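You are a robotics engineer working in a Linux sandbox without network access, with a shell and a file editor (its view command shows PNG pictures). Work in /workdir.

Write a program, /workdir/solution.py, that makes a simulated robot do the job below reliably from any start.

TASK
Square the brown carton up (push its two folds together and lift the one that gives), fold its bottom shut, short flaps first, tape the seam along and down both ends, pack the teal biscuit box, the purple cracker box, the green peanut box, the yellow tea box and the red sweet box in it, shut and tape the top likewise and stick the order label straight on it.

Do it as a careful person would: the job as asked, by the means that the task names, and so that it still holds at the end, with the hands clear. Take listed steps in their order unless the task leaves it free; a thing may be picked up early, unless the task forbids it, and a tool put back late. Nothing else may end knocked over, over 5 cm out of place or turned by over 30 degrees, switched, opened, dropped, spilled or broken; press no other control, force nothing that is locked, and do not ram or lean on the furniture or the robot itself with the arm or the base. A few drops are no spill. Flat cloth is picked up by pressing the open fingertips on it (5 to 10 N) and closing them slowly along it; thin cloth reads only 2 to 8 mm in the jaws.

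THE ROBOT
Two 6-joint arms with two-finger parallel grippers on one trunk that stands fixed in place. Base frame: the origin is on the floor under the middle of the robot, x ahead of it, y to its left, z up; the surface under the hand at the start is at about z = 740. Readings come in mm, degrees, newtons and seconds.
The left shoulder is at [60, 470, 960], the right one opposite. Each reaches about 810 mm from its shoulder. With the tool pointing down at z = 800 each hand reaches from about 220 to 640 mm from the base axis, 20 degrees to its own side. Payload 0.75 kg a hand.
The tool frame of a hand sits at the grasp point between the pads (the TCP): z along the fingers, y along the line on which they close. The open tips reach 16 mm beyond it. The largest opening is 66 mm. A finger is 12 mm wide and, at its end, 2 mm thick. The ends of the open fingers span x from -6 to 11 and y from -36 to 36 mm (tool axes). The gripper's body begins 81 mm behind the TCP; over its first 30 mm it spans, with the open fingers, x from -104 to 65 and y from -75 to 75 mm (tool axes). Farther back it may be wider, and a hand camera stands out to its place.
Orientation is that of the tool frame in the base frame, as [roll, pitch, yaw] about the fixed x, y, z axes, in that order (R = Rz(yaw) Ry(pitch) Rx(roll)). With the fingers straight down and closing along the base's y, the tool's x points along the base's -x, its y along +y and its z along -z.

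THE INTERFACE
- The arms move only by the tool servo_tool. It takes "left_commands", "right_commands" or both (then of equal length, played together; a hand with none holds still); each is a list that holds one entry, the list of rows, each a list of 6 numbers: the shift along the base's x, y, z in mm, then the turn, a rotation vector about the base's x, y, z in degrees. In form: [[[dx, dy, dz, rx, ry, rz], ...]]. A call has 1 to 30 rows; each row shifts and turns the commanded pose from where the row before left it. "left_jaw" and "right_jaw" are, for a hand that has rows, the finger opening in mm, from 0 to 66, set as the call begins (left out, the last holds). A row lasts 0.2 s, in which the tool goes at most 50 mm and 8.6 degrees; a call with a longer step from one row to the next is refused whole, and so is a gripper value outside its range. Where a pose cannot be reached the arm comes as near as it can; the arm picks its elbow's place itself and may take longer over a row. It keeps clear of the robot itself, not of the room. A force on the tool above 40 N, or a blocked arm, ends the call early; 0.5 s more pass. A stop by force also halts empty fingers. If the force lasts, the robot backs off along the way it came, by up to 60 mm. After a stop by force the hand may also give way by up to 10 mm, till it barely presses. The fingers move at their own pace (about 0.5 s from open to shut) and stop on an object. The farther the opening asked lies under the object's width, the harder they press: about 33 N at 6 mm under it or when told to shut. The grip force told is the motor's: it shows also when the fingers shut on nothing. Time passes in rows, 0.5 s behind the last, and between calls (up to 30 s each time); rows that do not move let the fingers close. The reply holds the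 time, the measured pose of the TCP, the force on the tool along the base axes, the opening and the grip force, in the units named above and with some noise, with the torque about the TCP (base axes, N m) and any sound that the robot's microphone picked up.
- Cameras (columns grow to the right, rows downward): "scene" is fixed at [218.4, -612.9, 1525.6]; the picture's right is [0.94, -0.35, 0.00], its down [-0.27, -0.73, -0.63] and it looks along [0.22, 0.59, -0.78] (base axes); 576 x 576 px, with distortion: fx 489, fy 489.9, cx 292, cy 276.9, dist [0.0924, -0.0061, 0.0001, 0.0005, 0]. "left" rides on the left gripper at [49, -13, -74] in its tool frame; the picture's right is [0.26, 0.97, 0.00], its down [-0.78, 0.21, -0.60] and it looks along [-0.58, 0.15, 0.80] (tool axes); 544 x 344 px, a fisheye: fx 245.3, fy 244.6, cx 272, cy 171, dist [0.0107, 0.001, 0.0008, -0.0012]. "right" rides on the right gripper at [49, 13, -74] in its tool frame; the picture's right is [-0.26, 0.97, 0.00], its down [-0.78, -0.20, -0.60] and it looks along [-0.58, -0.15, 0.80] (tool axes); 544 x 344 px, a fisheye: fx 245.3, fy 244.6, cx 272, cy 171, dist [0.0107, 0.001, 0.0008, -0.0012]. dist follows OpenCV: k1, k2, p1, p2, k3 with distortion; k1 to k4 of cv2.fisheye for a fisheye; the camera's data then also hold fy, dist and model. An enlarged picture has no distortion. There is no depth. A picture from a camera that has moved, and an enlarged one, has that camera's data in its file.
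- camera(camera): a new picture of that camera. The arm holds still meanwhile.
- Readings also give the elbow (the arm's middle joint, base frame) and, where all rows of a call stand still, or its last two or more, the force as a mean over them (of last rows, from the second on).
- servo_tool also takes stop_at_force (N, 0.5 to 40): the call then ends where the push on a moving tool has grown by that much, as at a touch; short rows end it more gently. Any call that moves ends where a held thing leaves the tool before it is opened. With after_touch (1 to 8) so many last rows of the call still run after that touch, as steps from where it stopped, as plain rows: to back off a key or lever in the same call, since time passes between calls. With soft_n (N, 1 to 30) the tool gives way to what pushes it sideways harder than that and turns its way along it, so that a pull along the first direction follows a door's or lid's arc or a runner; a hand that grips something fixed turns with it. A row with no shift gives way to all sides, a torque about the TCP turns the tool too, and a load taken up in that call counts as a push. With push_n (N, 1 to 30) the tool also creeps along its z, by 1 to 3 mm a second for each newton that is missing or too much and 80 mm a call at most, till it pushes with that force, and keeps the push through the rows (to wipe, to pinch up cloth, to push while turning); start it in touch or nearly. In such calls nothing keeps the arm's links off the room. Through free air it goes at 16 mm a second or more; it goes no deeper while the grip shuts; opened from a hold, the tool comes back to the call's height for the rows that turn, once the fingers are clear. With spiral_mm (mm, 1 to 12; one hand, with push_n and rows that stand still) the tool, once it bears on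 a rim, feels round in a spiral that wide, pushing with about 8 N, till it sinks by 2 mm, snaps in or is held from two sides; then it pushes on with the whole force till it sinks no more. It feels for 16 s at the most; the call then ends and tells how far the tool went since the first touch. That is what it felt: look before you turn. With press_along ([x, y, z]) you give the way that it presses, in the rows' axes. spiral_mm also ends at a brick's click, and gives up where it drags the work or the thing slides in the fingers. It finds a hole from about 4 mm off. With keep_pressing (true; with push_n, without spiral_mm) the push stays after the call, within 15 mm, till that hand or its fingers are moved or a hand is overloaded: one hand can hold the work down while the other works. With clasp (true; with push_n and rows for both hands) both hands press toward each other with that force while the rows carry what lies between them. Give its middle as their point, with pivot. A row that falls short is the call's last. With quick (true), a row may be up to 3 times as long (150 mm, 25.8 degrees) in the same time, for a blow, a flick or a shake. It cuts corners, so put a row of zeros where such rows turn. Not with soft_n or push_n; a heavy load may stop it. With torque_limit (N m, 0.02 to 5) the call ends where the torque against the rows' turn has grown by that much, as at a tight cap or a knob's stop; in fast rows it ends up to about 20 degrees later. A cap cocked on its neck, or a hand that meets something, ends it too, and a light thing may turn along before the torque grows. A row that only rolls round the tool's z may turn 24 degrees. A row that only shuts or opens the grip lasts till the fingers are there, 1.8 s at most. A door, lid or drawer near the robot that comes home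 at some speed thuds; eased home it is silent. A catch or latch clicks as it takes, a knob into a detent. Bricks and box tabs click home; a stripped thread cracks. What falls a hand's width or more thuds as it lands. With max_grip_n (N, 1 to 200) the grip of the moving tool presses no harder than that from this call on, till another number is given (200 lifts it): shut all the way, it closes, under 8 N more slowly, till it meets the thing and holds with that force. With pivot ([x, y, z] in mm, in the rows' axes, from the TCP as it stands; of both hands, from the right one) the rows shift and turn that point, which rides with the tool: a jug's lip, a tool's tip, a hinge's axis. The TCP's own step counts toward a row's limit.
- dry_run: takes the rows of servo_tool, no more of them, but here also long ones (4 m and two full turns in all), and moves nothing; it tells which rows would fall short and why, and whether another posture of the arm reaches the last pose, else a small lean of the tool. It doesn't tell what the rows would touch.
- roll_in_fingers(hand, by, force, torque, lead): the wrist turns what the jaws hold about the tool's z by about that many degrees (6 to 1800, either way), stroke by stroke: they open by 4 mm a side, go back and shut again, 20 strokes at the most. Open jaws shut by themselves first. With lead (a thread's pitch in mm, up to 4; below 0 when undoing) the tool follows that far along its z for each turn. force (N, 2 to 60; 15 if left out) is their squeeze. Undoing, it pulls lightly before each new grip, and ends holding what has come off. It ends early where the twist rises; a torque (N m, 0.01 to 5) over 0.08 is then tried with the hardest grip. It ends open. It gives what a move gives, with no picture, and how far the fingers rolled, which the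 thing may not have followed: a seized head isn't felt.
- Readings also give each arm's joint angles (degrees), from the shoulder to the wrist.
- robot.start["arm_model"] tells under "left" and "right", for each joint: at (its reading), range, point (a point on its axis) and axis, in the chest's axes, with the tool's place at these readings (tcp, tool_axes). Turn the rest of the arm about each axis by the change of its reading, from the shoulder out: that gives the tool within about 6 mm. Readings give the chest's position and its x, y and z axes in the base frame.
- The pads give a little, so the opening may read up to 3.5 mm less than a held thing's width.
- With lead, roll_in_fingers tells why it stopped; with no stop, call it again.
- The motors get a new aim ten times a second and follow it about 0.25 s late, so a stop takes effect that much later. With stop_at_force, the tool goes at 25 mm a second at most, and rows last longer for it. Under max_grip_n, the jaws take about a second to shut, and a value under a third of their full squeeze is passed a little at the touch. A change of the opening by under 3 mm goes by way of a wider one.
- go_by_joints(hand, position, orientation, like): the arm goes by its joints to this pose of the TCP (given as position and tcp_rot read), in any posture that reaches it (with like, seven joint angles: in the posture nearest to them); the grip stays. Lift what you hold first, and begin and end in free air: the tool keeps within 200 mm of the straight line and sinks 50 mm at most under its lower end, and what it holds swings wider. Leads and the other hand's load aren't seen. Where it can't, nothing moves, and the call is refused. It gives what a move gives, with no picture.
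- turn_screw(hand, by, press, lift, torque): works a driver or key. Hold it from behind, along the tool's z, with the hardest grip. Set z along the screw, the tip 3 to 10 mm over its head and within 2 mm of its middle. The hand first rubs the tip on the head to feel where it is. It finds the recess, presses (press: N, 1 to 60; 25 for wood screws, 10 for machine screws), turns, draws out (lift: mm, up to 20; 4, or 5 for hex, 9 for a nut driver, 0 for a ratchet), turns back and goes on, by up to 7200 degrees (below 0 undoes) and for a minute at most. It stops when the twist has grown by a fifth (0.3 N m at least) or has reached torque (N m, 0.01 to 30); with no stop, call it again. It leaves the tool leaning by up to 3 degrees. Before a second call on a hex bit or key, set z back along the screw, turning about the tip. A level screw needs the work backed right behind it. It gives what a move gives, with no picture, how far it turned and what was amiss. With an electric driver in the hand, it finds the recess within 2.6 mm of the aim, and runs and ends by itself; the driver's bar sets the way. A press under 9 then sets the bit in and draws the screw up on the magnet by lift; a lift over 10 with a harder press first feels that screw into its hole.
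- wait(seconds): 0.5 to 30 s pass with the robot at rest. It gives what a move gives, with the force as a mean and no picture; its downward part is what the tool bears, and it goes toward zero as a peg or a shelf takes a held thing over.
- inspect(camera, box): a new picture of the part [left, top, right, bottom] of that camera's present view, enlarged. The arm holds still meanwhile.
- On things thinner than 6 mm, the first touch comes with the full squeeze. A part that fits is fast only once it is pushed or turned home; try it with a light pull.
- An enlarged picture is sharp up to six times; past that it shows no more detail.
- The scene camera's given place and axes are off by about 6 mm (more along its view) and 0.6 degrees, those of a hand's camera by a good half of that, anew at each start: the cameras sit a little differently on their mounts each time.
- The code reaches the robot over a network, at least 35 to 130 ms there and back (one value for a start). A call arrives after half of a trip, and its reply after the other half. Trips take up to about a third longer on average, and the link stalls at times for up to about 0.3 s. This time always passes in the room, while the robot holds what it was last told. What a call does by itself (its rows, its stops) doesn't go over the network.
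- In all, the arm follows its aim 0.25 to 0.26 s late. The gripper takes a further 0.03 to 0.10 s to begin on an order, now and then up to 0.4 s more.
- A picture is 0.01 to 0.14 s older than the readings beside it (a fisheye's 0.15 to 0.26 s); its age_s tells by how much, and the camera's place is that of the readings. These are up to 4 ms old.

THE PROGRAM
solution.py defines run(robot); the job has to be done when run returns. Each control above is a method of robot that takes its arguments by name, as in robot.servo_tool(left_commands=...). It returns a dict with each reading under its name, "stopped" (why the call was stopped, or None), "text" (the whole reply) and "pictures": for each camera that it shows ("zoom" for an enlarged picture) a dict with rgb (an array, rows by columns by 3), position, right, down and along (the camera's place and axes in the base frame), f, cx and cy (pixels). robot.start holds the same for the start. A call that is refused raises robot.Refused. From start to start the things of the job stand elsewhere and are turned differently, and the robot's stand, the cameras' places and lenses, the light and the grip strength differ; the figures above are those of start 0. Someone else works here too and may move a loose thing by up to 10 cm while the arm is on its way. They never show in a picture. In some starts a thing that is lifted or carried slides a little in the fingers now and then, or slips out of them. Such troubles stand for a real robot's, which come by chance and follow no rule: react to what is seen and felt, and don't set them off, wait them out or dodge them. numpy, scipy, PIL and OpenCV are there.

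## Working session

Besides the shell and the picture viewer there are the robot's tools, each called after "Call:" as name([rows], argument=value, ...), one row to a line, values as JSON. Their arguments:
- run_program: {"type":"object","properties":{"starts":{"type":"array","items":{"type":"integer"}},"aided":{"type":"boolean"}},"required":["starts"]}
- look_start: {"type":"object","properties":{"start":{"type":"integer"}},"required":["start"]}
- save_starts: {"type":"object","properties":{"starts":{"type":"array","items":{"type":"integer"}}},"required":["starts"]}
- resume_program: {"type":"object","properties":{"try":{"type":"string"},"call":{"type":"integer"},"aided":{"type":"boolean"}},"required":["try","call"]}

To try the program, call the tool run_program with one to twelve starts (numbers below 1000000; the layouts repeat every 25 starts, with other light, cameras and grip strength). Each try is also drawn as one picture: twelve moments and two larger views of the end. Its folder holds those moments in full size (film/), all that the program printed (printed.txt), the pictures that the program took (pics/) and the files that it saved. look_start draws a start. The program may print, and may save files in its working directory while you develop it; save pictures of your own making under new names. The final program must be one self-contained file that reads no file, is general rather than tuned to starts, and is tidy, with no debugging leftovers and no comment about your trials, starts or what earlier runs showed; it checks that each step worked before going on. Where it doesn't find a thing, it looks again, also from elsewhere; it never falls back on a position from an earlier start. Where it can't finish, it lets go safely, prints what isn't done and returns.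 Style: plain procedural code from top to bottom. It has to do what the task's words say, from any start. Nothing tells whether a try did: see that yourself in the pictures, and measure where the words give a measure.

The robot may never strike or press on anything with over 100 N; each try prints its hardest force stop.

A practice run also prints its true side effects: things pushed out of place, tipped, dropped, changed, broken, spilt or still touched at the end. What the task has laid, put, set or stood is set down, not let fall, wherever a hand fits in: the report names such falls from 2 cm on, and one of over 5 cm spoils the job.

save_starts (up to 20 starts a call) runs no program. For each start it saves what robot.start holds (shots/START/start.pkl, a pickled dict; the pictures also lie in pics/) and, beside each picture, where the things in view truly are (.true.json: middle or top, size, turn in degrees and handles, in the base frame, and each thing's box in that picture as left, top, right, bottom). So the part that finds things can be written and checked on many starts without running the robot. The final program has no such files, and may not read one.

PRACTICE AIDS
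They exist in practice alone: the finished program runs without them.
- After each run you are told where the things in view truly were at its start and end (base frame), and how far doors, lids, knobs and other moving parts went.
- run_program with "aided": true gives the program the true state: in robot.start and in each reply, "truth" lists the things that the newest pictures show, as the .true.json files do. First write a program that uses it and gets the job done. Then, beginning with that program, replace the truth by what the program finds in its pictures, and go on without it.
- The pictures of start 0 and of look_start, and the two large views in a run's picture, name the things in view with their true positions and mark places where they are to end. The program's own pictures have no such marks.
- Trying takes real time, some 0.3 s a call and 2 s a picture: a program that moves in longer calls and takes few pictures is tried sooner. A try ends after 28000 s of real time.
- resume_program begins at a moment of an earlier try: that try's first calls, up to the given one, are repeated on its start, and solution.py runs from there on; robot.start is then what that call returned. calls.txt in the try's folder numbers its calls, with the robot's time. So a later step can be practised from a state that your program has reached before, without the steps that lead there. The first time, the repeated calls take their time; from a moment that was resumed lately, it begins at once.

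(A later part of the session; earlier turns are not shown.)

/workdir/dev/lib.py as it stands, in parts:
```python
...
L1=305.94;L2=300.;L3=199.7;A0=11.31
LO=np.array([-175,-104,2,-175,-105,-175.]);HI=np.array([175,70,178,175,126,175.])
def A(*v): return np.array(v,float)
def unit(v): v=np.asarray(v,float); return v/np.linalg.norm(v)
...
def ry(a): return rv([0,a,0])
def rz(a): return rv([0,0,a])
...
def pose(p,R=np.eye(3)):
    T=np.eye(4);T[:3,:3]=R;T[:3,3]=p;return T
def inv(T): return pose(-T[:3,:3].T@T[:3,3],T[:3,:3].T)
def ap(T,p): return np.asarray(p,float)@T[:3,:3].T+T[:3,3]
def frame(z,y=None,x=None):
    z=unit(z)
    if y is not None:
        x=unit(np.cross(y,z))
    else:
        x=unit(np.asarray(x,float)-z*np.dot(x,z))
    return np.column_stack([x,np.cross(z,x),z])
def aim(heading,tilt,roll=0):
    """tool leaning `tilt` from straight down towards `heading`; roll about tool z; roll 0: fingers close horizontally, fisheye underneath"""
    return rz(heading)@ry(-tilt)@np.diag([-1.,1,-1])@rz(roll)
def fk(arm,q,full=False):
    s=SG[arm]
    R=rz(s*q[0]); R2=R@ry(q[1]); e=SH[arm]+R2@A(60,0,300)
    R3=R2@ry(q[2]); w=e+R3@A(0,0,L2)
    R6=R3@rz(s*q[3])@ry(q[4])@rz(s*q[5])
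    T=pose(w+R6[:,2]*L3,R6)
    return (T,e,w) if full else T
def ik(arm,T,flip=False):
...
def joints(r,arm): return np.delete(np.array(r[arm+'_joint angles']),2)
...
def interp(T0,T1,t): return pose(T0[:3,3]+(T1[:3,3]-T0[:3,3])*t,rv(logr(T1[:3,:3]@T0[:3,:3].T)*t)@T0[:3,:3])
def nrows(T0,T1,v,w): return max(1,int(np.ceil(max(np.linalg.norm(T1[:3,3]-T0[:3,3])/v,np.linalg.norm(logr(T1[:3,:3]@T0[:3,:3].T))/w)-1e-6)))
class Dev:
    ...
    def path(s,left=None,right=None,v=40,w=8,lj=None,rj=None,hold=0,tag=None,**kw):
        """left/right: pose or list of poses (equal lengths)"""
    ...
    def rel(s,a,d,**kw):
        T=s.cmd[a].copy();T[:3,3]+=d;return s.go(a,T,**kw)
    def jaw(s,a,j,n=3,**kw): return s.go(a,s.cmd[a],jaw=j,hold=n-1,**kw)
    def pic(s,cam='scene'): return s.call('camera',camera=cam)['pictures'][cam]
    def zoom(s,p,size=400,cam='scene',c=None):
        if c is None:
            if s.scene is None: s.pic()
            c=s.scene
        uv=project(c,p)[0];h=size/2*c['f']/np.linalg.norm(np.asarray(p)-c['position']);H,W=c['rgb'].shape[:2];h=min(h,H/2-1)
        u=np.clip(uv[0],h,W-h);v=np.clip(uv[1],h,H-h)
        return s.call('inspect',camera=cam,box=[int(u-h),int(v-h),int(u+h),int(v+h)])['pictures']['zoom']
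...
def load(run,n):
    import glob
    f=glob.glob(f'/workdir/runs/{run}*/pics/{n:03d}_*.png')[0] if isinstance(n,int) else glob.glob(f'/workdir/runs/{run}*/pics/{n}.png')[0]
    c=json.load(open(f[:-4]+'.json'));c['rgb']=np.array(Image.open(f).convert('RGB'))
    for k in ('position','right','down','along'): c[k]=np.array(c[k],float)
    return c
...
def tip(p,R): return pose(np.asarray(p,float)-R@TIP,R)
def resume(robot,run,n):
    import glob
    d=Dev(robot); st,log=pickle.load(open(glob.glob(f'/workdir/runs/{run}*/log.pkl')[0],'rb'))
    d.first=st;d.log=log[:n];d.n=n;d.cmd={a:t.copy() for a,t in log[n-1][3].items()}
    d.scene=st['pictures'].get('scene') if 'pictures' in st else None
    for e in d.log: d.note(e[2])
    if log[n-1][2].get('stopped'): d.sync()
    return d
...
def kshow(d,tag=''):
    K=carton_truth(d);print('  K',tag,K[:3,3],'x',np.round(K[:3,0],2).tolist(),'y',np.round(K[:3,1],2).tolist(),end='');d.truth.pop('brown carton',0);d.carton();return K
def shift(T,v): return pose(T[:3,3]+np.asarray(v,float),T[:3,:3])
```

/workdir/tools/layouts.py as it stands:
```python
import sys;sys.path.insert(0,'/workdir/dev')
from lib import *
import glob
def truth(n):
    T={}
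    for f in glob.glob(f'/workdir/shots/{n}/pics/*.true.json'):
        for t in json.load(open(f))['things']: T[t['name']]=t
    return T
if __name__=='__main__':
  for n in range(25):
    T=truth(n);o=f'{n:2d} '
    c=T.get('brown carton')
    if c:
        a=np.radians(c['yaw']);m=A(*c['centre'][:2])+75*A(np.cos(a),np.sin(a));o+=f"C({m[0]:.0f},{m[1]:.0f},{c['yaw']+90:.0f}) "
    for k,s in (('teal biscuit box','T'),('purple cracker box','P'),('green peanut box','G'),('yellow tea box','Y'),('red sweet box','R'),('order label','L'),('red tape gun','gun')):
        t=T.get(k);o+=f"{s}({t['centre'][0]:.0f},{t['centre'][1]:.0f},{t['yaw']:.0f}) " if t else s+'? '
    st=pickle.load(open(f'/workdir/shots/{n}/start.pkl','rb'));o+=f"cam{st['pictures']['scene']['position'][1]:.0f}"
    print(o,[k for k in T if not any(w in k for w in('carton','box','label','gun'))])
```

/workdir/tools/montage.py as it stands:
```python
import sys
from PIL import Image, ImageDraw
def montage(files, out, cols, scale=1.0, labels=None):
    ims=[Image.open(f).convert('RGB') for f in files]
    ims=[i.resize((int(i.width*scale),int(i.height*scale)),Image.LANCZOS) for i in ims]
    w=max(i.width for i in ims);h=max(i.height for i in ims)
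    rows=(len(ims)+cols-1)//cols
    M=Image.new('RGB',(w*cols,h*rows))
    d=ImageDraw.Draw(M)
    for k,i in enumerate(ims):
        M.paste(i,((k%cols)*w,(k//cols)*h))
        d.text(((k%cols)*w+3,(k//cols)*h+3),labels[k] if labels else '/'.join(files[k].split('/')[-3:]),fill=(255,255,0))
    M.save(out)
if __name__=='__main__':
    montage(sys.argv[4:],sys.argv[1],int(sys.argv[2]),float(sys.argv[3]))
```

```bash
cd /workdir; cat tools/last.py; ls runs/029_start2 runs/029_start2/pics runs/028_start2/pics; python3 tools/last.py 3 3 0.8; python3 tools/layouts.py
```

```text
import sys,glob,subprocess
# montage of the last n pictures of the newest (or named) run
n=int(sys.argv[1]);cols=sys.argv[2];sc=sys.argv[3];run=sys.argv[4] if len(sys.argv)>4 else sorted(glob.glob('/workdir/runs/*'))[-1].split('/')[-1]
f=sorted(glob.glob(f'/workdir/runs/{run}*/pics/*.png'))[-n:]
subprocess.run(['python','/workdir/tools/montage.py','/workdir/view/m.png',cols,sc]+f)
runs/028_start2/pics:
041_zoom.json
041_zoom.png
057_zoom.json
057_zoom.png

runs/029_start2:
calls.txt
film
film.png
log.pkl
pics
printed.txt
solution.py

runs/029_start2/pics:
058_zoom.json
058_zoom.png
069_zoom.json
069_zoom.png
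073_zoom.json
073_zoom.png
 0 T(352,155,19) P(529,162,99) G(664,102,141) Y(649,-109,5) R(580,-25,99) L(644,-261,-85) gun? cam-613 []
 1 C(413,-286,-5) T(369,-20,25) P(334,86,175) G(510,-49,5) Y(657,-172,141) R(533,33,83) L(638,-373,-99) gun? cam-825 []
 2 C(434,-25,0) T(359,225,2) P(319,326,175) G(509,253,-135) Y(667,123,96) R(606,313,-93) L(649,-145,-90) gun? cam458 []
 3 T(356,-28,18) P(362,61,-8) G(672,-112,-117) Y(564,-43,-19) R(552,37,2) L(630,-308,-77) gun(551,-589,-5) cam-1153 []
 4 C(434,25,0) T(359,275,2) P(364,355,-2) G(639,344,-152) Y(481,369,-87) R(689,211,157) L(649,-95,-90) gun(473,-266,2) cam544 []
 5 C(383,-106,-10) T(389,160,6) P(345,254,7) G(648,76,-133) Y(648,248,-89) R(528,206,63) L(629,-179,-106) gun? cam-602 []
 6 T(393,70,-13) P(328,170,4) G(627,-53,126) Y(592,155,-180) R(543,64,-89) L(630,-317,-87) gun? cam-565 []
 7 C(418,-88,4) T(335,173,-3) P(362,275,-2) G(498,191,152) Y(671,126,123) R(597,271,-180) L(622,-222,-89) gun? cam-607 []
 8 T(464,193,-23) P(323,226,-56) G(581,68,-159) Y(635,245,123) R(586,-61,-78) L(637,-191,-85) gun? cam-652 []
 9 C(407,-25,7) T(353,225,-7) P(343,319,6) G(630,161,37) Y(490,261,147) R(606,283,104) L(639,-126,-88) gun? cam-579 []
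10 C(426,-36,-6) T(469,217,171) P(397,302,12) G(693,186,-75) Y(591,227,100) R(668,325,143) L(633,-108,-98) gun? cam-570 []
11 C(370,-229,17) T(579,72,140) P(319,36,12) G(425,104,97) Y(612,-44,-84) R(576,-176,-95) L(585,-325,-91) gun(424,-522,14) cam732 []
12 C(361,-142,-1) T(362,116,13) P(422,207,167) G(627,143,106) Y(529,117,-172) R(556,-36,-58) L(616,-258,-90) gun? cam362 []
13 C(420,-234,1) T(435,18,0) P(403,111,-15) G(631,95,-106) Y(668,-180,-98) R(536,52,-91) L(626,-325,-97) gun? cam780 []
14 T(354,167,-3) P(379,253,11) G(602,85,175) Y(520,167,166) R(653,234,-80) L(619,-205,-97) gun? cam-504 []
15 T(457,67,92) P(316,122,-16) G(604,-235,168) Y(613,-31,-46) R(563,96,-36) L(565,-354,-92) gun? cam-817 []
16 C(374,-82,2) T(328,166,-4) P(336,263,1) G(578,98,-130) Y(555,230,33) R(694,200,122) L(640,-134,-93) gun? cam967 []
17 C(442,-221,3) T(351,69,5) P(324,168,4) G(540,26,15) Y(672,147,80) R(564,116,43) L(627,-228,-97) gun? cam-801 []
18 C(403,-179,5) T(491,66,-167) P(349,131,-76) G(626,-112,-84) Y(490,165,-5) R(650,136,30) L(634,-298,-85) gun? cam-579 []
19 C(475,-162,-3) T(411,126,-3) P(399,203,3) G(538,171,-10) Y(681,170,80) R(621,71,-33) L(683,-130,-103) gun? cam-620 []
20 C(429,-68,17) T(365,171,0) P(330,254,16) G(532,234,44) Y(677,227,30) R(600,54,-101) L(633,-195,-83) gun? cam703 []
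21 C(434,-25,0) T(359,225,2) P(364,305,-2) G(668,220,57) Y(504,305,2) R(667,115,4) L(649,-145,-90) gun? cam1001 []
22 C(382,-10,4) T(378,231,-5) P(378,304,4) G(512,245,8) Y(625,290,-154) R(668,145,130) L(618,-134,-91) gun? cam798 []
23 C(434,-175,0) T(359,75,2) P(364,155,-2) G(628,-102,165) Y(481,104,106) R(574,81,153) L(649,-295,-90) gun? cam532 []
24 C(390,-89,20) T(341,154,7) P(356,260,-9) G(518,176,12) Y(475,263,-90) R(567,47,31) L(634,-106,-97) gun? cam-683 []
```

View /workdir/view/m.png

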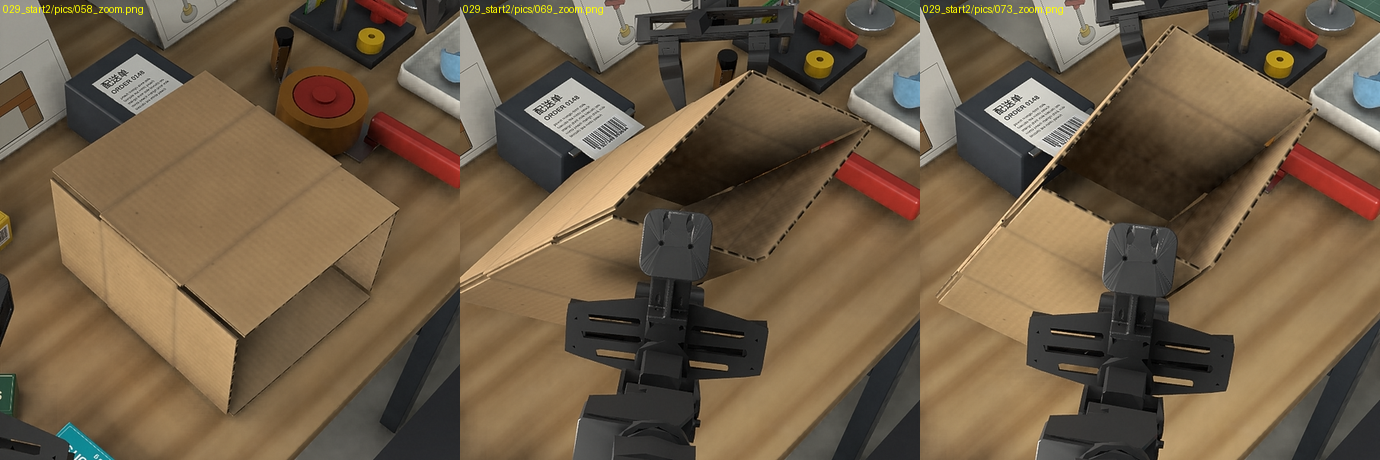

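View /workdir/start0/pics/000_scene.png

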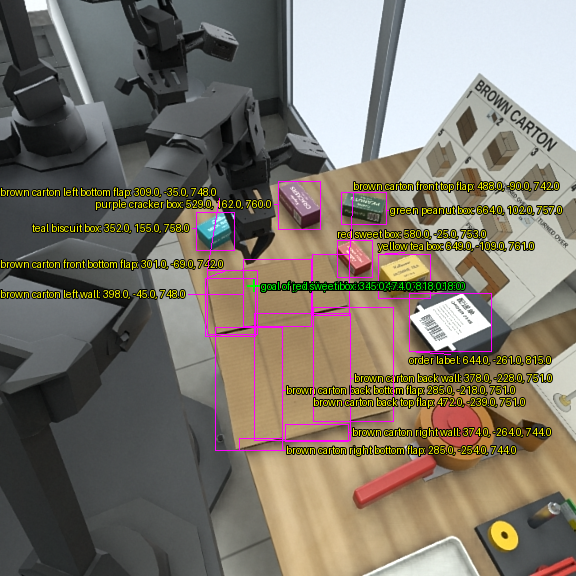

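```bash
cd /workdir; cat >> dev/lib.py <<'EOF'
def track(arm,q,Ts,step=5):
    """joints along poses; returns list of q at the poses, worst margin, min |q5|"""
    out=[];worst=999;m5=999;cur=fk(arm,q)
    for T in Ts:
        n=nrows(cur,T,15,step)
        for i in range(n):
            U=interp(cur,T,(i+1)/n);c=[]
            for f in (False,True):
                k=ik(arm,U,f)
                if k is None: continue
                for j in (0,3,5): k[j]=q[j]+(k[j]-q[j]+180)%360-180
                c.append(k)
            if not c: return out,-99,m5
            q=min(c,key=lambda k:np.abs(k-q).sum())
            worst=min(worst,(q-LO).min(),(HI-q).min(),q[2]-A0);m5=min(m5,abs(q[4]))
        out.append(q);cur=T
    return out,worst,m5
def jpath(arm,q0,q1,step=5):
    n=max(1,int(np.ceil(np.abs(q1-q0).max()/step)))
    return [fk(arm,q0+(q1-q0)*(i+1)/n) for i in range(n)]
def about(p,R): return pose(np.asarray(p,float)-R@np.asarray(p,float),R)
EOF
cat > /tmp/t1.py <<'EOF'
import sys;sys.path.insert(0,'/workdir/dev')
from lib import *
st,log=pickle.load(open('/workdir/runs/028_start2/log.pkl','rb'))
r=[e[2] for e in log[:41] if 'left_position' in e[2]][-1]
print(joints(r,'right'),joints(r,'left'),r['left_position'],r['right_position'])
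for c,yaw in (((443,-37),-3),((413,-260),-5),((370,-200),17),((361,-130),-1),((475,-150),-3),((383,-100),-10)):
  K=pose(A(*c,818.5),rz(yaw))
  for al in (15,30):
   for s in (1,-1):
    G=pose(A(-113,-20,76.75),frame(A(np.cos(np.radians(al)),np.sin(np.radians(al)),0),y=A(0,0,s)))
    def hand(K,b): return K@about(A(-113,0,76.75),ry(b))@G
    Kf=pose(A(400,min(-110,c[1]+60),871.5),rz(45)@ry(90))
    T0=hand(K,15);T1=hand(Kf,10)
    Ts=[shift(interp(T0,T1,f),(0,0,l)) for f,l in ((0,0),(.2,50),(.5,70),(.8,60),(1,30),(1,0))]
    for fl in (False,True):
        q=ik('right',T0,fl)
        if q is None: continue
        o,w,m5=track('right',q,Ts)
        if w>0: print(c,al,s,fl,q,o[-1],round(w),round(m5))
EOF
python3 /tmp/t1.py
```

```text
[ 26.    6.8  99.5  -0.2  73.8 -44.4] [ 17.  -12.9 124.8  16.5  54.6 -51.2] [351.3, 333.0, 965.7] [403.8, -302.4, 966.8]
```

```bash
cd /workdir; sed -i 's/if w>0: print(c,al,s,fl,q,o\[-1\],round(w),round(m5))/if c[0] in (443,413) and abs(q[3])<120: print(c,al,s,fl,np.array(o),round(w),round(m5))/' /tmp/t1.py; python3 /tmp/t1.py | head -60
```

```text
[ 26.    6.8  99.5  -0.2  73.8 -44.4] [ 17.  -12.9 124.8  16.5  54.6 -51.2] [351.3, 333.0, 965.7] [403.8, -302.4, 966.8]
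(443, -37) 15 1 False [[  78.    31.1  112.2 -101.1   63.9 -123.3]
 [  69.    14.7  109.1  -78.5   41.2 -161.2]
 [  54.4   15.    85.7  -14.    49.6 -237.4]
 [  43.7   39.4   37.3    8.3   95.8 -262.4]] -99 36
(443, -37) 15 1 True [[ 78.   31.1 112.2  78.9 -63.9  56.7]
 [ 69.   14.7 109.1 101.5 -41.2  18.8]
 [ 54.4  15.   85.7 166.  -49.6 -57.4]
 [ 43.7  39.4  37.3 188.3 -95.8 -82.4]] -99 36
(443, -37) 15 -1 False [[  78.    31.1  112.2 -101.1   63.9   56.7]
 [  69.    14.7  109.1  -78.5   41.2   18.8]
 [  54.4   15.    85.7  -14.    49.6  -57.4]
 [  43.7   39.4   37.3    8.3   95.8  -82.4]] -99 36
(443, -37) 15 -1 True [[  78.    31.1  112.2   78.9  -63.9 -123.3]
 [  69.    14.7  109.1  101.5  -41.2 -161.2]
 [  54.4   15.    85.7  166.   -49.6 -237.4]
 [  43.7   39.4   37.3  188.3  -95.8 -262.4]] -99 36
(443, -37) 30 1 True [[ 73.5  27.3 122.5  55.7 -57.5  72.3]
 [ 62.9   9.9 117.4  78.8 -22.7  37.1]
 [ 47.7  12.3  91.2 190.9 -41.  -80.6]
 [ 38.3  37.6  43.4 203.9 -91.8 -87.8]] -99 15
(443, -37) 30 -1 True [[  73.5   27.3  122.5   55.7  -57.5 -107.7]
 [  62.9    9.9  117.4   78.8  -22.7 -142.9]
 [  47.7   12.3   91.2  190.9  -41.  -260.6]
 [  38.3   37.6   43.4  203.9  -91.8 -267.8]] -99 15
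(413, -260) 15 1 False [[  73.6   12.   158.3 -114.3   71.3  -95.1]
 [  56.8  -15.7  146.7  -93.7   32.4 -150.5]
 [  40.2   -7.7  114.4   -6.1   41.5 -253.5]
 [  33.7   18.3   72.3    9.2   83.6 -274. ]] -99 24
(413, -260) 15 1 True [[ 73.6  12.  158.3  65.7 -71.3  84.9]
 [ 56.8 -15.7 146.7  86.3 -32.4  29.5]
 [ 40.2  -7.7 114.4 173.9 -41.5 -73.5]
 [ 33.7  18.3  72.3 189.2 -83.6 -94. ]] -99 24
(413, -260) 15 -1 False [[  73.6   12.   158.3 -114.3   71.3   84.9]
 [  56.8  -15.7  146.7  -93.7   32.4   29.5]
 [  40.2   -7.7  114.4   -6.1   41.5  -73.5]
 [  33.7   18.3   72.3    9.2   83.6  -94. ]] -99 24
(413, -260) 15 -1 True [[  73.6   12.   158.3   65.7  -71.3  -95.1]
 [  56.8  -15.7  146.7   86.3  -32.4 -150.5]
 [  40.2   -7.7  114.4  173.9  -41.5 -253.5]
 [  33.7   18.3   72.3  189.2  -83.6 -274. ]] -99 24
(413, -260) 30 1 True [[ 61.1  12.5 166.   35.4 -75.8  96.7]
 [ 42.9 -19.7 151.3  30.5 -13.1  75. ]
 [ 30.6  -7.8 116.2  24.8  41.2  74.7]
 [ 27.5  19.9  72.7  24.6  85.7  78. ]] -99 3
(413, -260) 30 -1 True [[  61.1   12.5  166.    35.4  -75.8  -83.3]
 [  42.9  -19.7  151.3   30.5  -13.1 -105. ]
 [  30.6   -7.8  116.2   24.8   41.2 -105.3]
 [  27.5   19.9   72.7   24.6   85.7 -102. ]] -99 3
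```

```bash
cd /workdir; cat > solution.py <<'EOF'
import sys;sys.path.insert(0,'/workdir/dev')
from lib import *
def run(robot):
    d=resume(robot,'028',41)
    K=kshow(d)
    al=20
    G=pose(A(-108,-15,76.75),frame(A(np.cos(np.radians(al)),np.sin(np.radians(al)),0),y=A(0,0,-1)))
    def hand(K,b): return K@about(A(-108,0,76.75),ry(b))@G
    T0=hand(K,15);Tp=T0@pose((0,0,-60))
    q=joints(d.r,'right');q1=ik('right',shift(Tp,(0,0,40)));print(q,q1)
    d.path(right=jpath('right',q,q1,8)+[Tp],rj=50,tag='pre')
    d.path(right=T0,v=20,hold=1,tag='in');d.pic('right');d.zoom(K[:3,3],450)
    d.jaw('right',0,tag='shut');kshow(d)
    Kf=pose(A(385,-140,871.5),rz(45)@ry(90));T1=hand(Kf,0)
    for f,l in ((.2,50),(.5,70),(.8,60),(1,40),(1,15),(1,0),(1,-8)):
        d.path(right=shift(interp(T0,T1,f),(0,0,l)),v=15,w=5,tag=f);kshow(d)
        if f==.5 or l==40: d.zoom(A(420,-80,860),450)
    d.jaw('right',40,tag='open');kshow(d)
    d.rel('right',(0,0,40),tag='up');d.zoom(A(420,-80,860),450);kshow(d)
EOF
```

```text
(no output)
```

Call:
resume_program(try="028_start2", call=41, aided=true)

```text
start 2: the program ran to its end; ended at 81 s after 17 calls; force stops 0; side effects: order box back bottom is still touched; picture: runs/030_start2/film.png
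truly, at the start (base frame, mm): brown carton middle [434.0, 50.0, 742.0], turned -90.0 degrees; teal biscuit box middle [359.0, 225.0, 758.0], turned 2.0 degrees; brown carton inside top [384.0, 50.0, 818.0], turned -90.0 degrees; purple cracker box middle [319.0, 326.0, 760.0], turned 175.0 degrees; green peanut box middle [509.0, 253.0, 757.0], turned -135.0 degrees; yellow tea box middle [667.0, 123.0, 761.0], turned 96.0 degrees; red sweet box middle [606.0, 313.0, 753.0], turned -93.0 degrees; order label middle [649.0, -145.0, 815.0], turned -90.0 degrees; brown carton back bottom flap middle [340.0, -100.0, 751.0], turned to 0.0 degrees (shut 90.0, open 0.0); brown carton front bottom flap middle [340.0, 50.0, 742.0], turned to 0.0 degrees (shut 90.0, open 0.0); brown carton back wall middle [434.0, -100.0, 751.0], turned to 178.0 degrees (shut 90.0, open 0.0); brown carton left bottom flap middle [344.0, 85.0, 748.0], turned to 0.0 degrees (shut 90.0, open 0.0); brown carton left wall middle [434.0, 85.0, 748.0], turned to 2.0 degrees (shut 90.0, open 0.0); brown carton back top flap middle [528.0, -100.0, 751.0], turned to 0.0 degrees (shut 90.0, open 0.0); brown carton front top flap middle [528.0, 50.0, 742.0], turned to 0.0 degrees (shut 90.0, open 0.0); brown carton left top flap middle [524.0, 85.0, 748.0], turned to 0.0 degrees (shut 90.0, open 0.0)
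truly, at the end (base frame, mm): brown carton middle [444.0, -99.0, 803.0], turned -53.0 degrees; teal biscuit box middle [356.0, 227.0, 758.0], turned 3.0 degrees; purple cracker box middle [319.0, 326.0, 760.0], turned 175.0 degrees; green peanut box middle [509.0, 253.0, 757.0], turned -135.0 degrees; yellow tea box middle [667.0, 123.0, 761.0], turned 96.0 degrees; red sweet box middle [606.0, 313.0, 753.0], turned -93.0 degrees; order label middle [650.0, -145.0, 824.0], turned -90.0 degrees; brown carton back bottom flap middle [434.0, -73.0, 995.0], turned to -30.5 degrees (shut 90.0, open 0.0); brown carton back wall middle [488.0, -32.0, 934.0], turned to 79.6 degrees (shut 90.0, open 0.0); brown carton right bottom flap middle [472.0, -202.0, 913.0], turned to -0.3 degrees (shut 90.0, open 0.0); brown carton left bottom flap middle [336.0, -24.0, 913.0], turned to 0.0 degrees (shut 90.0, open 0.0); brown carton right wall middle [534.0, -154.0, 869.0], turned to 100.4 degrees (shut 90.0, open 0.0); brown carton front bottom flap middle [380.0, -148.0, 850.0], turned to 0.3 degrees (shut 90.0, open 0.0); brown carton left wall middle [398.0, 24.0, 869.0], turned to 100.4 degrees (shut 90.0, open 0.0); brown carton back top flap middle [553.0, 18.0, 889.0], turned to -1.2 degrees (shut 90.0, open 0.0); brown carton right top flap middle [596.0, -107.0, 824.0], turned to 0.9 degrees (shut 90.0, open 0.0)
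truly, parts that move: brown carton back bottom flap turns from 90 (shut) to 0 (open) degrees: 0 at the start, -60.7 to 0 on the way, -30.5 at the end; brown carton front bottom flap turns from 90 (shut) to 0 (open) degrees: 0 at the start, 0 to 0.3 on the way, 0.3 at the end; brown carton back wall turns from 90 (shut) to 0 (open) degrees: 178 at the start, 48.9 to 178 on the way, 79.6 at the end; brown carton left bottom flap turns from 90 (shut) to 0 (open) degrees: 0 at the start, 0 to 0 on the way, 0 at the end; brown carton left wall turns from 90 (shut) to 0 (open) degrees: 2 at the start, 2 to 131.1 on the way, 100.4 at the end; brown carton back top flap turns from 90 (shut) to 0 (open) degrees: 0 at the start, -1.9 to 0 on the way, -1.2 at the end; brown carton front top flap turns from 90 (shut) to 0 (open) degrees: 0 at the start, 0 to 0 on the way, 0 at the end; brown carton left top flap turns from 90 (shut) to 0 (open) degrees: 0 at the start, 0 to 0 on the way, 0 at the end
 x [1.0, -0.05, -0.0] y [0.05, 1.0, -0.01]     baB=-6 frB=0 leB=0 riB=-0 baT=0 bw=88 lw=92 rw=92
[47] 0.2 t=71.4 |R p[355.8 -54.2 955.2] e[-1.9  1.4 -7.3] er[-1.2 -0.5  0.7] F[ 1.2  0.6 -5.2] w3.4 >>stops so far: 1, the hardest at 40 N
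  K  [450.4 -44.8 849.8] x [0.98, 0.06, -0.17] y [-0.08, 0.99, -0.13]     baB=-11 frB=0 leB=0 riB=-0 baT=0 bw=91 lw=89 rw=89
[48] 0.5 t=73.1 |R p[ 391.7  -67.5 1013.4] e[-0.6  3.4  5.8] er[ 0.9 -0.5  0.8] F[-4.5 -5.3 -0.4] w3.6 >>stops so far: 1, the hardest at 40 N
  K  [456.7 -63.  879. ] x [0.89, 0.21, -0.4] y [-0.31, 0.93, -0.2]     baB=-18 frB=0 leB=0 riB=-0 baT=0 bw=91 lw=89 rw=89
[50] 0.8 t=75.0 |R p[ 416.4  -71.9 1039.3] e[-10.4  14.3  16.6] er[ 2.7 -0.1 -0.5] F[-9.5 -3.3  8. ] w3.6 >>stops so far: 1, the hardest at 40 N
  K  [447.5 -81.1 887.9] x [0.72, 0.35, -0.6] y [-0.55, 0.81, -0.18]     baB=-29 frB=0 leB=0 riB=-0 baT=0 bw=82 lw=98 rw=98
[51] 1 t=76.3 |R p[ 428.8  -72.9 1039.3] e[-21.1  23.4  19.8] er[2.3 1.  0.4] F[-13.7  -4.2   9.1] w5.5 >>stops so far: 1, the hardest at 40 N
  K  [442.5 -88.3 882.1] x [0.73, 0.39, -0.55] y [-0.56, 0.81, -0.17]     baB=-57 frB=0 leB=0 riB=-0 baT=0 bw=82 lw=98 rw=98
[53] 1 t=77.3 |R p[ 431.   -73.8 1024.4] e[-18.9  22.5  29.9] er[ 3.1  0.9 -0.1] F[ 0.8  6.8 26.3] w6.7 >>stops so far: 1, the hardest at 40 N
  K  [436.8 -87.7 869.1] x [0.7, 0.41, -0.59] y [-0.56, 0.83, -0.09]     baB=-58 frB=0 leB=0 riB=-0 baT=0 bw=71 lw=109 rw=109
[54] 1 t=78.1 |R p[ 419.1  -63.2 1011.1] e[-30.8  33.1  31.6] er[3.2 1.6 0.6] F[-9.   3.6 23.7] w6.7 >>stops so far: 1, the hardest at 40 N
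  K  [434.8 -84.9 861. ] x [0.7, 0.42, -0.58] y [-0.6, 0.79, -0.14]     baB=-61 frB=0 leB=0 riB=-0 baT=0 bw=60 lw=120 rw=120
[55] 1 t=79.0 |R p[424.4 -65.6 993.6] e[-25.5  30.7  22.1] er[2.6 1.6 1.2] F[-1.1  7.9 19. ] w4.6 >>stops so far: 1, the hardest at 40 N
  K  [456.4 -87.3 850.1] x [0.62, 0.53, -0.57] y [-0.73, 0.65, -0.19]     baB=-59 frB=0 leB=0 riB=-0 baT=-2 bw=49 lw=131 rw=131
[56] open t=80.4 |R p[451.5 -91.8 976. ] e[1.6 4.5 4.5] er[ 1.   0.6 -0.3] F[-4.5 -3.3  1.1] w40.6 >>stops so far: 1, the hardest at 40 N
  K  [465.1 -71.9 866.6] x [0.65, 0.54, -0.54] y [-0.69, 0.72, -0.11]     baB=-30 frB=0 leB=0 riB=-0 baT=-1 bw=68 lw=112 rw=112
[57] up t=81.3 |R p[ 448.7  -92.3 1014.3] e[-1.2  4.   2.8] er[ 0.6  0.8 -0.3] F[-15.2 -10.6  -5.2] w40.6 >>stops so far: 1, the hardest at 40 N
  K  [465.2 -64.6 868.7] x [0.68, 0.53, -0.5] y [-0.64, 0.77, -0.05]     baB=-30 frB=0 leB=0 riB=-0 baT=-1 bw=80 lw=100 rw=100
```

```bash
cd /workdir; head -c 1800 runs/030_start2/printed.txt; python3 tools/last.py 5 3 0.8
```

```text
  K  [442.9 -37.  818.3] x [1.0, -0.05, -0.0] y [0.05, 1.0, -0.01]     baB=0 leB=0 riB=-0 baT=0 riT=-0 bw=88 rw=92
[ 26.    6.8  99.5  -0.2  73.8 -44.4] [ 84.3  18.5 120.  -97.6  63.8  51.9]
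[42] pre t=66.8 |R p[279.4 -58.7 917.6] e[0.1 4.2 6.8] er[-0.4 -0.4  1.1] F[0.7 0.6 3.7] w50.2 >>stops so far: 1, the hardest at 40 N
[43] in t=68.1 |R p[333.6 -45.5 899.2] e[-1.1 -0.   3.5] er[-1.  -0.6  1.1] F[-1.8 -6.8  4. ] w50.2 >>stops so far: 1, the hardest at 40 N
[46] shut t=69.8 |R p[334.2 -44.4 900.7] e[-0.5  1.1  5. ] er[-0.2 -1.   1. ] F[-0.8 -5.5  4.2] w3.4 >>stops so far: 1, the hardest at 40 N
  K  [444.2 -35.7 818.6] x [1.0, -0.05, -0.0] y [0.05, 1.0, -0.01]     baB=-6 frB=0 leB=0 riB=-0 baT=0 bw=88 lw=92 rw=92
[47] 0.2 t=71.4 |R p[355.8 -54.2 955.2] e[-1.9  1.4 -7.3] er[-1.2 -0.5  0.7] F[ 1.2  0.6 -5.2] w3.4 >>stops so far: 1, the hardest at 40 N
  K  [450.4 -44.8 849.8] x [0.98, 0.06, -0.17] y [-0.08, 0.99, -0.13]     baB=-11 frB=0 leB=0 riB=-0 baT=0 bw=91 lw=89 rw=89
[48] 0.5 t=73.1 |R p[ 391.7  -67.5 1013.4] e[-0.6  3.4  5.8] er[ 0.9 -0.5  0.8] F[-4.5 -5.3 -0.4] w3.6 >>stops so far: 1, the hardest at 40 N
  K  [456.7 -63.  879. ] x [0.89, 0.21, -0.4] y [-0.31, 0.93, -0.2]     baB=-18 frB=0 leB=0 riB=-0 baT=0 bw=91 lw=89 rw=89
[50] 0.8 t=75.0 |R p[ 416.4  -71.9 1039.3] e[-10.4  14.3  16.6] er[ 2.7 -0.1 -0.5] F[-9.5 -3.3  8. ] w3.6 >>stops so far: 1, the hardest at 40 N
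  K  [447.5 -81.1 887.9] x [0.72, 0.35, -0.6] y [-0.55, 0.81, -0.18]     baB=-29 frB=0 leB=0 riB=-0 baT=0 bw=82 lw=98 rw=98
[51] 1 t=76.3 |R p[ 428.8  -72.9 1039.3] e[-21.1  23.4  19.8] er[2.3 1.  0.4] F[-13.7  -4.2   9.1] w5.5 >>stops so far: 1, the hardest at 40 N
  K  [442.5 -88.3 882.1] x [0.73, 0.39, -0.55] y [-0.56, 0.81, -0.17]     baB=-57 frB=0 leB=0 riB=-0 baT=0 bw=82 lw=98 rw=98
[53] 1 t=
```

View /workdir/view/m.png

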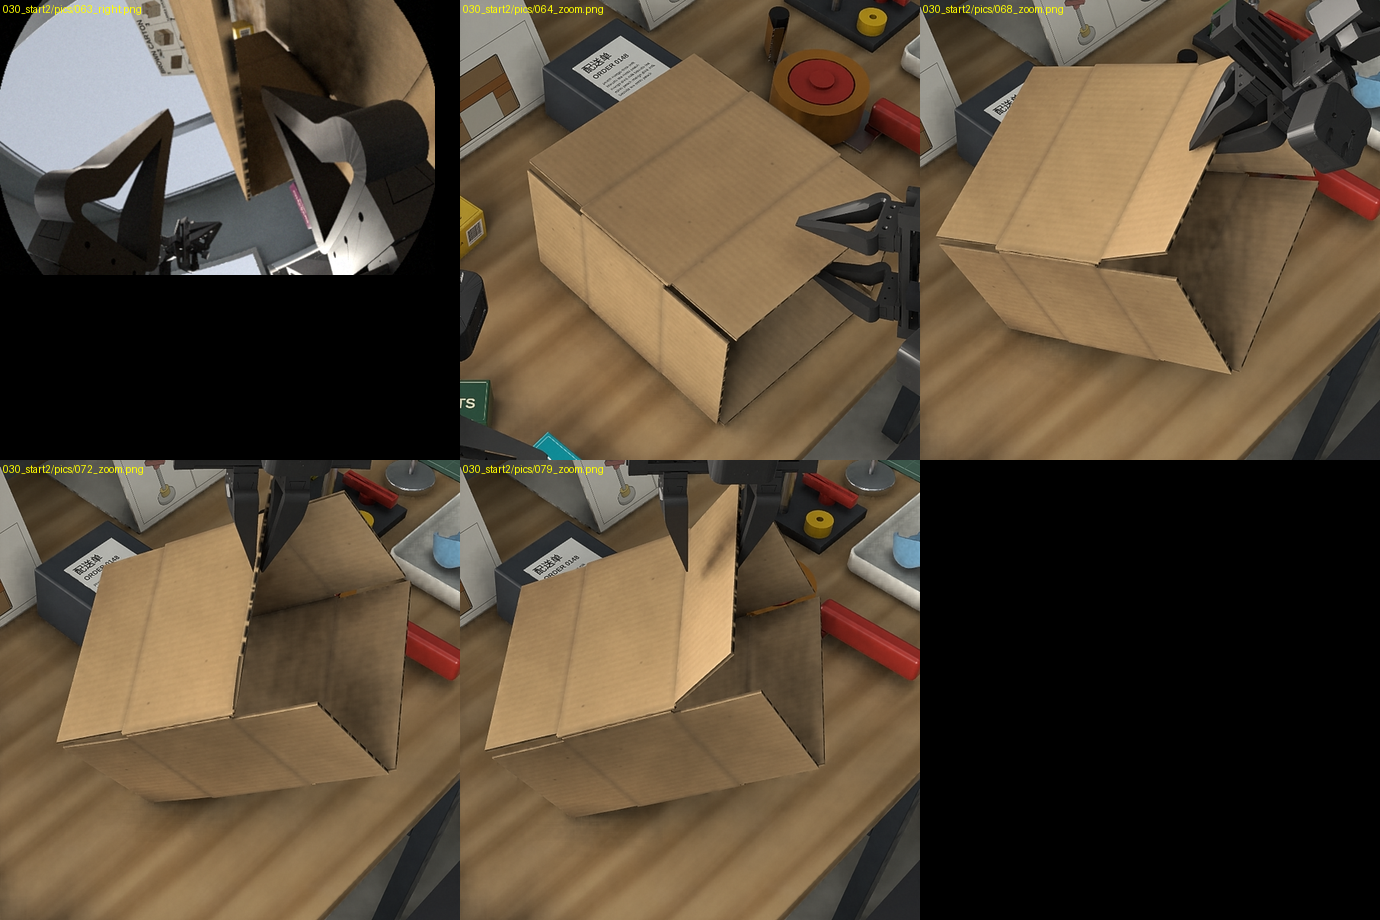

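```bash
cd /workdir; cat > solution.py <<'EOF'
import sys;sys.path.insert(0,'/workdir/dev')
from lib import *
def run(robot):
    d=resume(robot,'030',46)
    K=kshow(d)
    al=20
    G=pose(A(-108,-15,76.75),frame(A(np.cos(np.radians(al)),np.sin(np.radians(al)),0),y=A(0,0,-1)))
    def hand(K,b): return K@about(A(-55.5,0,76.75),ry(b))@G
    T0=d.cmd['right']
    Kf=pose(A(375,-150,871.5),rz(10)@ry(90));T1=hand(Kf,25)
    Ts=[pose(p,interp(T0,T1,f)[:3,:3]) for f,p in ((.2,(330,-70,970)),(.45,(340,-110,1030)),(.75,(370,-140,1045)),(1,T1[:3,3]+A(0,0,35)),(1,T1[:3,3]+A(0,0,12)),(1,T1[:3,3]))]
    print(track('right',joints(d.r,'right'),Ts))
    for i,T in enumerate(Ts):
        d.path(right=T,v=15,w=5,tag=i if i>2 else None);kshow(d)
        if i==3: d.zoom(A(400,-120,880),450)
    d.path(right=hand(Kf,0),v=15,w=5,tag='straight');kshow(d)
    Kg=pose(A(400,-110,871.5),rz(45)@ry(90))
    d.path(right=hand(Kg,-8),v=10,w=5,tag='slid');kshow(d)
    d.jaw('right',40,tag='open');kshow(d)
    d.rel('right',(-10,-20,45),tag='up');d.zoom(A(420,-80,860),450);kshow(d)
EOF
```

```text
(no output)
```

Call:
resume_program(try="030_start2", call=46, aided=true)

```text
start 2: the program ran to its end; ended at 87 s after 12 calls; force stops 0; side effects: none; picture: runs/031_start2/film.png
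truly, at the start (base frame, mm): brown carton middle [434.0, 50.0, 742.0], turned -90.0 degrees; teal biscuit box middle [359.0, 225.0, 758.0], turned 2.0 degrees; brown carton inside top [384.0, 50.0, 818.0], turned -90.0 degrees; purple cracker box middle [319.0, 326.0, 760.0], turned 175.0 degrees; green peanut box middle [509.0, 253.0, 757.0], turned -135.0 degrees; yellow tea box middle [667.0, 123.0, 761.0], turned 96.0 degrees; red sweet box middle [606.0, 313.0, 753.0], turned -93.0 degrees; order label middle [649.0, -145.0, 815.0], turned -90.0 degrees; brown carton back bottom flap middle [340.0, -100.0, 751.0], turned to 0.0 degrees (shut 90.0, open 0.0); brown carton front bottom flap middle [340.0, 50.0, 742.0], turned to 0.0 degrees (shut 90.0, open 0.0); brown carton back wall middle [434.0, -100.0, 751.0], turned to 178.0 degrees (shut 90.0, open 0.0); brown carton left bottom flap middle [344.0, 85.0, 748.0], turned to 0.0 degrees (shut 90.0, open 0.0); brown carton left wall middle [434.0, 85.0, 748.0], turned to 2.0 degrees (shut 90.0, open 0.0); brown carton back top flap middle [528.0, -100.0, 751.0], turned to 0.0 degrees (shut 90.0, open 0.0); brown carton front top flap middle [528.0, 50.0, 742.0], turned to 0.0 degrees (shut 90.0, open 0.0); brown carton left top flap middle [524.0, 85.0, 748.0], turned to 0.0 degrees (shut 90.0, open 0.0)
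truly, at the end (base frame, mm): brown carton middle [326.0, -183.0, 871.0], turned -37.0 degrees; teal biscuit box middle [356.0, 227.0, 758.0], turned 3.0 degrees; brown carton inside top [372.0, -122.0, 921.0], turned -37.0 degrees; purple cracker box middle [319.0, 326.0, 760.0], turned 175.0 degrees; green peanut box middle [509.0, 253.0, 757.0], turned -135.0 degrees; yellow tea box middle [667.0, 123.0, 761.0], turned 96.0 degrees; red sweet box middle [606.0, 313.0, 753.0], turned -93.0 degrees; order label middle [649.0, -145.0, 815.0], turned -90.0 degrees; brown carton back bottom flap middle [447.0, -88.0, 965.0], turned to -0.1 degrees (shut 90.0, open 0.0); brown carton right bottom flap middle [476.0, -204.0, 961.0], turned to -1.4 degrees (shut 90.0, open 0.0); brown carton back wall middle [447.0, -88.0, 871.0], turned to 105.3 degrees (shut 90.0, open 0.0); brown carton front bottom flap middle [326.0, -183.0, 965.0], turned to 0.2 degrees (shut 90.0, open 0.0); brown carton left bottom flap middle [297.0, -68.0, 961.0], turned to 0.0 degrees (shut 90.0, open 0.0); brown carton right wall middle [476.0, -203.0, 871.0], turned to 74.7 degrees (shut 90.0, open 0.0); brown carton left wall middle [297.0, -68.0, 871.0], turned to 74.7 degrees (shut 90.0, open 0.0); brown carton back top flap middle [446.0, -89.0, 778.0], turned to 1.4 degrees (shut 90.0, open 0.0)
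truly, parts that move: brown carton back bottom flap turns from 90 (shut) to 0 (open) degrees: 0 at the start, -12.7 to 15.2 on the way, -0.1 at the end; brown carton front bottom flap turns from 90 (shut) to 0 (open) degrees: 0 at the start, 0 to 0.2 on the way, 0.2 at the end; brown carton back wall turns from 90 (shut) to 0 (open) degrees: 178 at the start, 87.9 to 178 on the way, 105.3 at the end; brown carton left bottom flap turns from 90 (shut) to 0 (open) degrees: 0 at the start, 0 to 0 on the way, 0 at the end; brown carton left wall turns from 90 (shut) to 0 (open) degrees: 2 at the start, 2 to 92.1 on the way, 74.7 at the end; brown carton back top flap turns from 90 (shut) to 0 (open) degrees: 0 at the start, 0 to 9 on the way, 1.4 at the end; brown carton front top flap turns from 90 (shut) to 0 (open) degrees: 0 at the start, 0 to 0 on the way, 0 at the end; brown carton left top flap turns from 90 (shut) to 0 (open) degrees: 0 at the start, 0 to 0 on the way, 0 at the end
-33.8]), array([ 40.3,  11.2,  80.1,  15. ,  79.2, -58.4])], -99, np.float64(37.77821182776554))
  K  [414.8 -56.6 852. ] x [0.97, -0.05, -0.25] y [0.05, 1.0, -0.03]     baB=-11 frB=0 leB=0 riB=-0 baT=0 riT=-0 bw=98 lw=82
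  K  [378.6 -85.1 885.8] x [0.79, -0.08, -0.61] y [0.1, 1.0, 0.0]     baB=-13 frB=0 leB=0 riB=-0 baT=0 riT=-0 bw=114 lw=66
  K  [ 300.5 -135.5  918.7] x [0.09, -0.11, -0.99] y [-0.04, 0.99, -0.11]     baB=-2 frB=0 leB=0 riB=-0 baT=0 riT=-0 bw=107 lw=73
[50] REACH t=77.5 |R p[ 468.2 -143.7 1012.6] e[-6.8  3.9  3. ] er[ 0.8 -1.3 -0.8] F[-8.  -4.4 -1.7] w2.4 >>right hand out of reach, approached as far as the arm can: row 8 (row 8: the arm is stretched; short by 6.0 mm and 1.0 degrees) >>stops so far: 1, the hardest at 40 N
  K  [ 353.8 -142.1  921.4] x [-0.3, -0.13, -0.94] y [-0.1, 0.99, -0.1]     baB=-2 frB=0 leB=0 riB=-0 baT=0 riT=-0 bw=107 lw=73
[52] 4 t=78.5 |R p[ 475.1 -146.8  985.7] e[ 0.1  0.8 -0.9] er[ 0.1 -0.1  0.2] F[4.3 1.5 1.4] w2.4 >>stops so far: 1, the hardest at 40 N
  K  [ 358.8 -148.8  896.9] x [-0.33, -0.15, -0.93] y [-0.12, 0.99, -0.11]     baB=-3 frB=0 leB=0 riB=-0 baT=0 bw=107 lw=73 rw=73
[53] 5 t=79.4 |R p[ 478.4 -149.5  966.8] e[ 3.4 -1.9 -7.8] er[ 0.1  0.8 -0.2] F[18.1  8.7  3.2] w2.4 >>stops so far: 1, the hardest at 40 N
  K  [ 356.5 -147.4  891.3] x [-0.45, -0.11, -0.89] y [-0.11, 0.99, -0.07]     baB=2 frB=0 leB=0 riB=-0 baT=1 bw=107 lw=73 rw=73
[54] straight t=81.0 |R p[ 453. -150.  975.] e[-0.2  1.4 -4.5] er[-0.1  1.2  0.1] F[10.2  6.1  5. ] w3.6 >>stops so far: 1, the hardest at 40 N
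  K  [ 353.6 -149.6  886. ] x [-0.35, -0.11, -0.93] y [-0.16, 0.99, -0.05]     baB=15 frB=0 leB=0 riB=-2 baT=8 bw=106 lw=74 rw=74
[55] slid t=83.3 |R p[465.  -80.8 984.7] e[ 5.3 -9.3  5.7] er[ 0.4  0.  -1. ] F[-10.5 -11.    1.7] w3.6 >>stops so far: 1, the hardest at 40 N
  K  [ 392.1 -125.2  882.7] x [-0.14, -0.19, -0.97] y [-0.68, 0.73, -0.04]     baB=15 frB=0 leB=0 riB=-2 baT=9 bw=106 lw=74 rw=74
[56] open t=85.5 |R p[465.2 -80.9 984.7] e[ 5.5 -9.4  5.7] er[ 0.5  0.  -1. ] F[4.8 3.2 1.5] w40.6 >>stops so far: 1, the hardest at 40 N
  K  [ 379.4 -138.8  879.6] x [-0.07, -0.1, -0.99] y [-0.67, 0.74, -0.03]     baB=-0 frB=0 leB=0 riB=-2 baT=2 bw=106 lw=74 rw=74
[57] up t=86.5 |R p[ 452.   -90.6 1008.6] e[  2.3   0.9 -15.4] er[-0.7  1.5  0.2] F[ 7.   5.7 -2.4] w40.6 >>stops so far: 1, the hardest at 40 N
  K  [ 387.6 -136.7  871.3] x [0.01, -0.01, -1.0] y [-0.74, 0.67, -0.02]     baB=-0 frB=0 leB=0 riB=-1 baT=1 bw=105 lw=75 rw=75
```

```bash
cd /workdir
cat >> dev/lib.py <<'EOF'
def work(K):
    """frame on the table under a standing carton: x = long axis to the left, y = short axis, z up"""
    u=K[:3,1]*A(1,1,0);u=unit(u if u[1]>0 else -u)
    return pose(A(K[0,3],K[1,3],740),np.column_stack([u,np.cross(A(0,0,1),u),A(0,0,1)]))
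def heading(v): return np.degrees(np.arctan2(v[1],v[0]))
def sc(a): return np.sin(np.radians(a)),np.cos(np.radians(a))
_show=Dev.show
def _show2(s,tag='',arms=('left','right')):
    s.r['text']='\n'.join(l for l in s.r['text'].split('\n') if not l.startswith('stops so far'));_show(s,tag,arms)
Dev.show=_show2
EOF
cat > solution.py <<'EOF'
import sys;sys.path.insert(0,'/workdir/dev')
from lib import *
def run(robot):
    d=resume(robot,'030',46)
    K=kshow(d)
    T0=d.cmd['right'];G=inv(K)@T0
    Kf=pose(A(400,-120,871.5),rz(45)@ry(90))
    G1=about(A(-108,0,76.75),ry(-18))@G
    Ts=[]
    for ph,yaw,f,xy in ((0,-3,0,None),(20,5,.5,(325,-85)),(40,15,1,(340,-110)),(60,30,1,(370,-110)),(75,40,1,(410,-95)),(90,45,1,None)):
        s,c=sc(ph);Kk=pose(A(0,0,740+131.5*s+78.5*c+22),rz(yaw)@ry(ph));T=Kk@interp(G,G1,f)
        T[:2,3]=xy if xy else (T0[:2,3] if ph==0 else (Kf@G1)[:2,3]);Ts.append(T)
    print(track('right',joints(d.r,'right'),Ts)[1:])
    for i,T in enumerate(Ts):
        d.path(right=T,v=15,w=5);kshow(d)
    d.path(right=Kf@G1,v=6,tag='down');kshow(d)
    d.jaw('right',40);kshow(d)
    d.rel('right',(-15,-15,50),tag='up');K=kshow(d);d.zoom(A(420,-80,860),450)
    if K[2,0]>-.99: return
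    W=work(K);h=heading(W[:3,0])
    RL=aim(h+180,25);RR=aim(h,20,180)
    def at(ph,s=48,off=0):
        a,b=sc(ph);u=111.75-s*a+(2+off)*b;z=183+s*b+(2+off)*a
        return tip(ap(W,(u,0,z)),RL),tip(ap(W,(-u,0,z)),RR)
    L,R=at(0,off=35)
    R1=shift(R,(0,0,70));L1=shift(L,(0,0,70))
    print(ik('left',L1),ik('right',R1),joints(d.r,'right'))
    d.path(right=jpath('right',joints(d.r,'right'),ik('right',R1),7),rj=0)
    d.path(left=L1,lj=0);d.path(left=L,right=R,tag='beside');kshow(d)
    for ph in (0,20,40,60,80,100,120,135):
        L,R=at(ph);d.path(left=L,right=R,v=10,tag=ph if ph in(40,100,135) else None);kshow(d)
    d.zoom(A(420,-80,920),400)
    d.path(left=shift(L,(0,0,30)),right=shift(R,(0,0,30)),v=10);kshow(d)
    d.path(left=shift(L,(0,0,130)),right=shift(R,(0,0,130)),v=20);kshow(d);d.zoom(A(420,-80,920),400)
EOF
```

```text
(no output)
```

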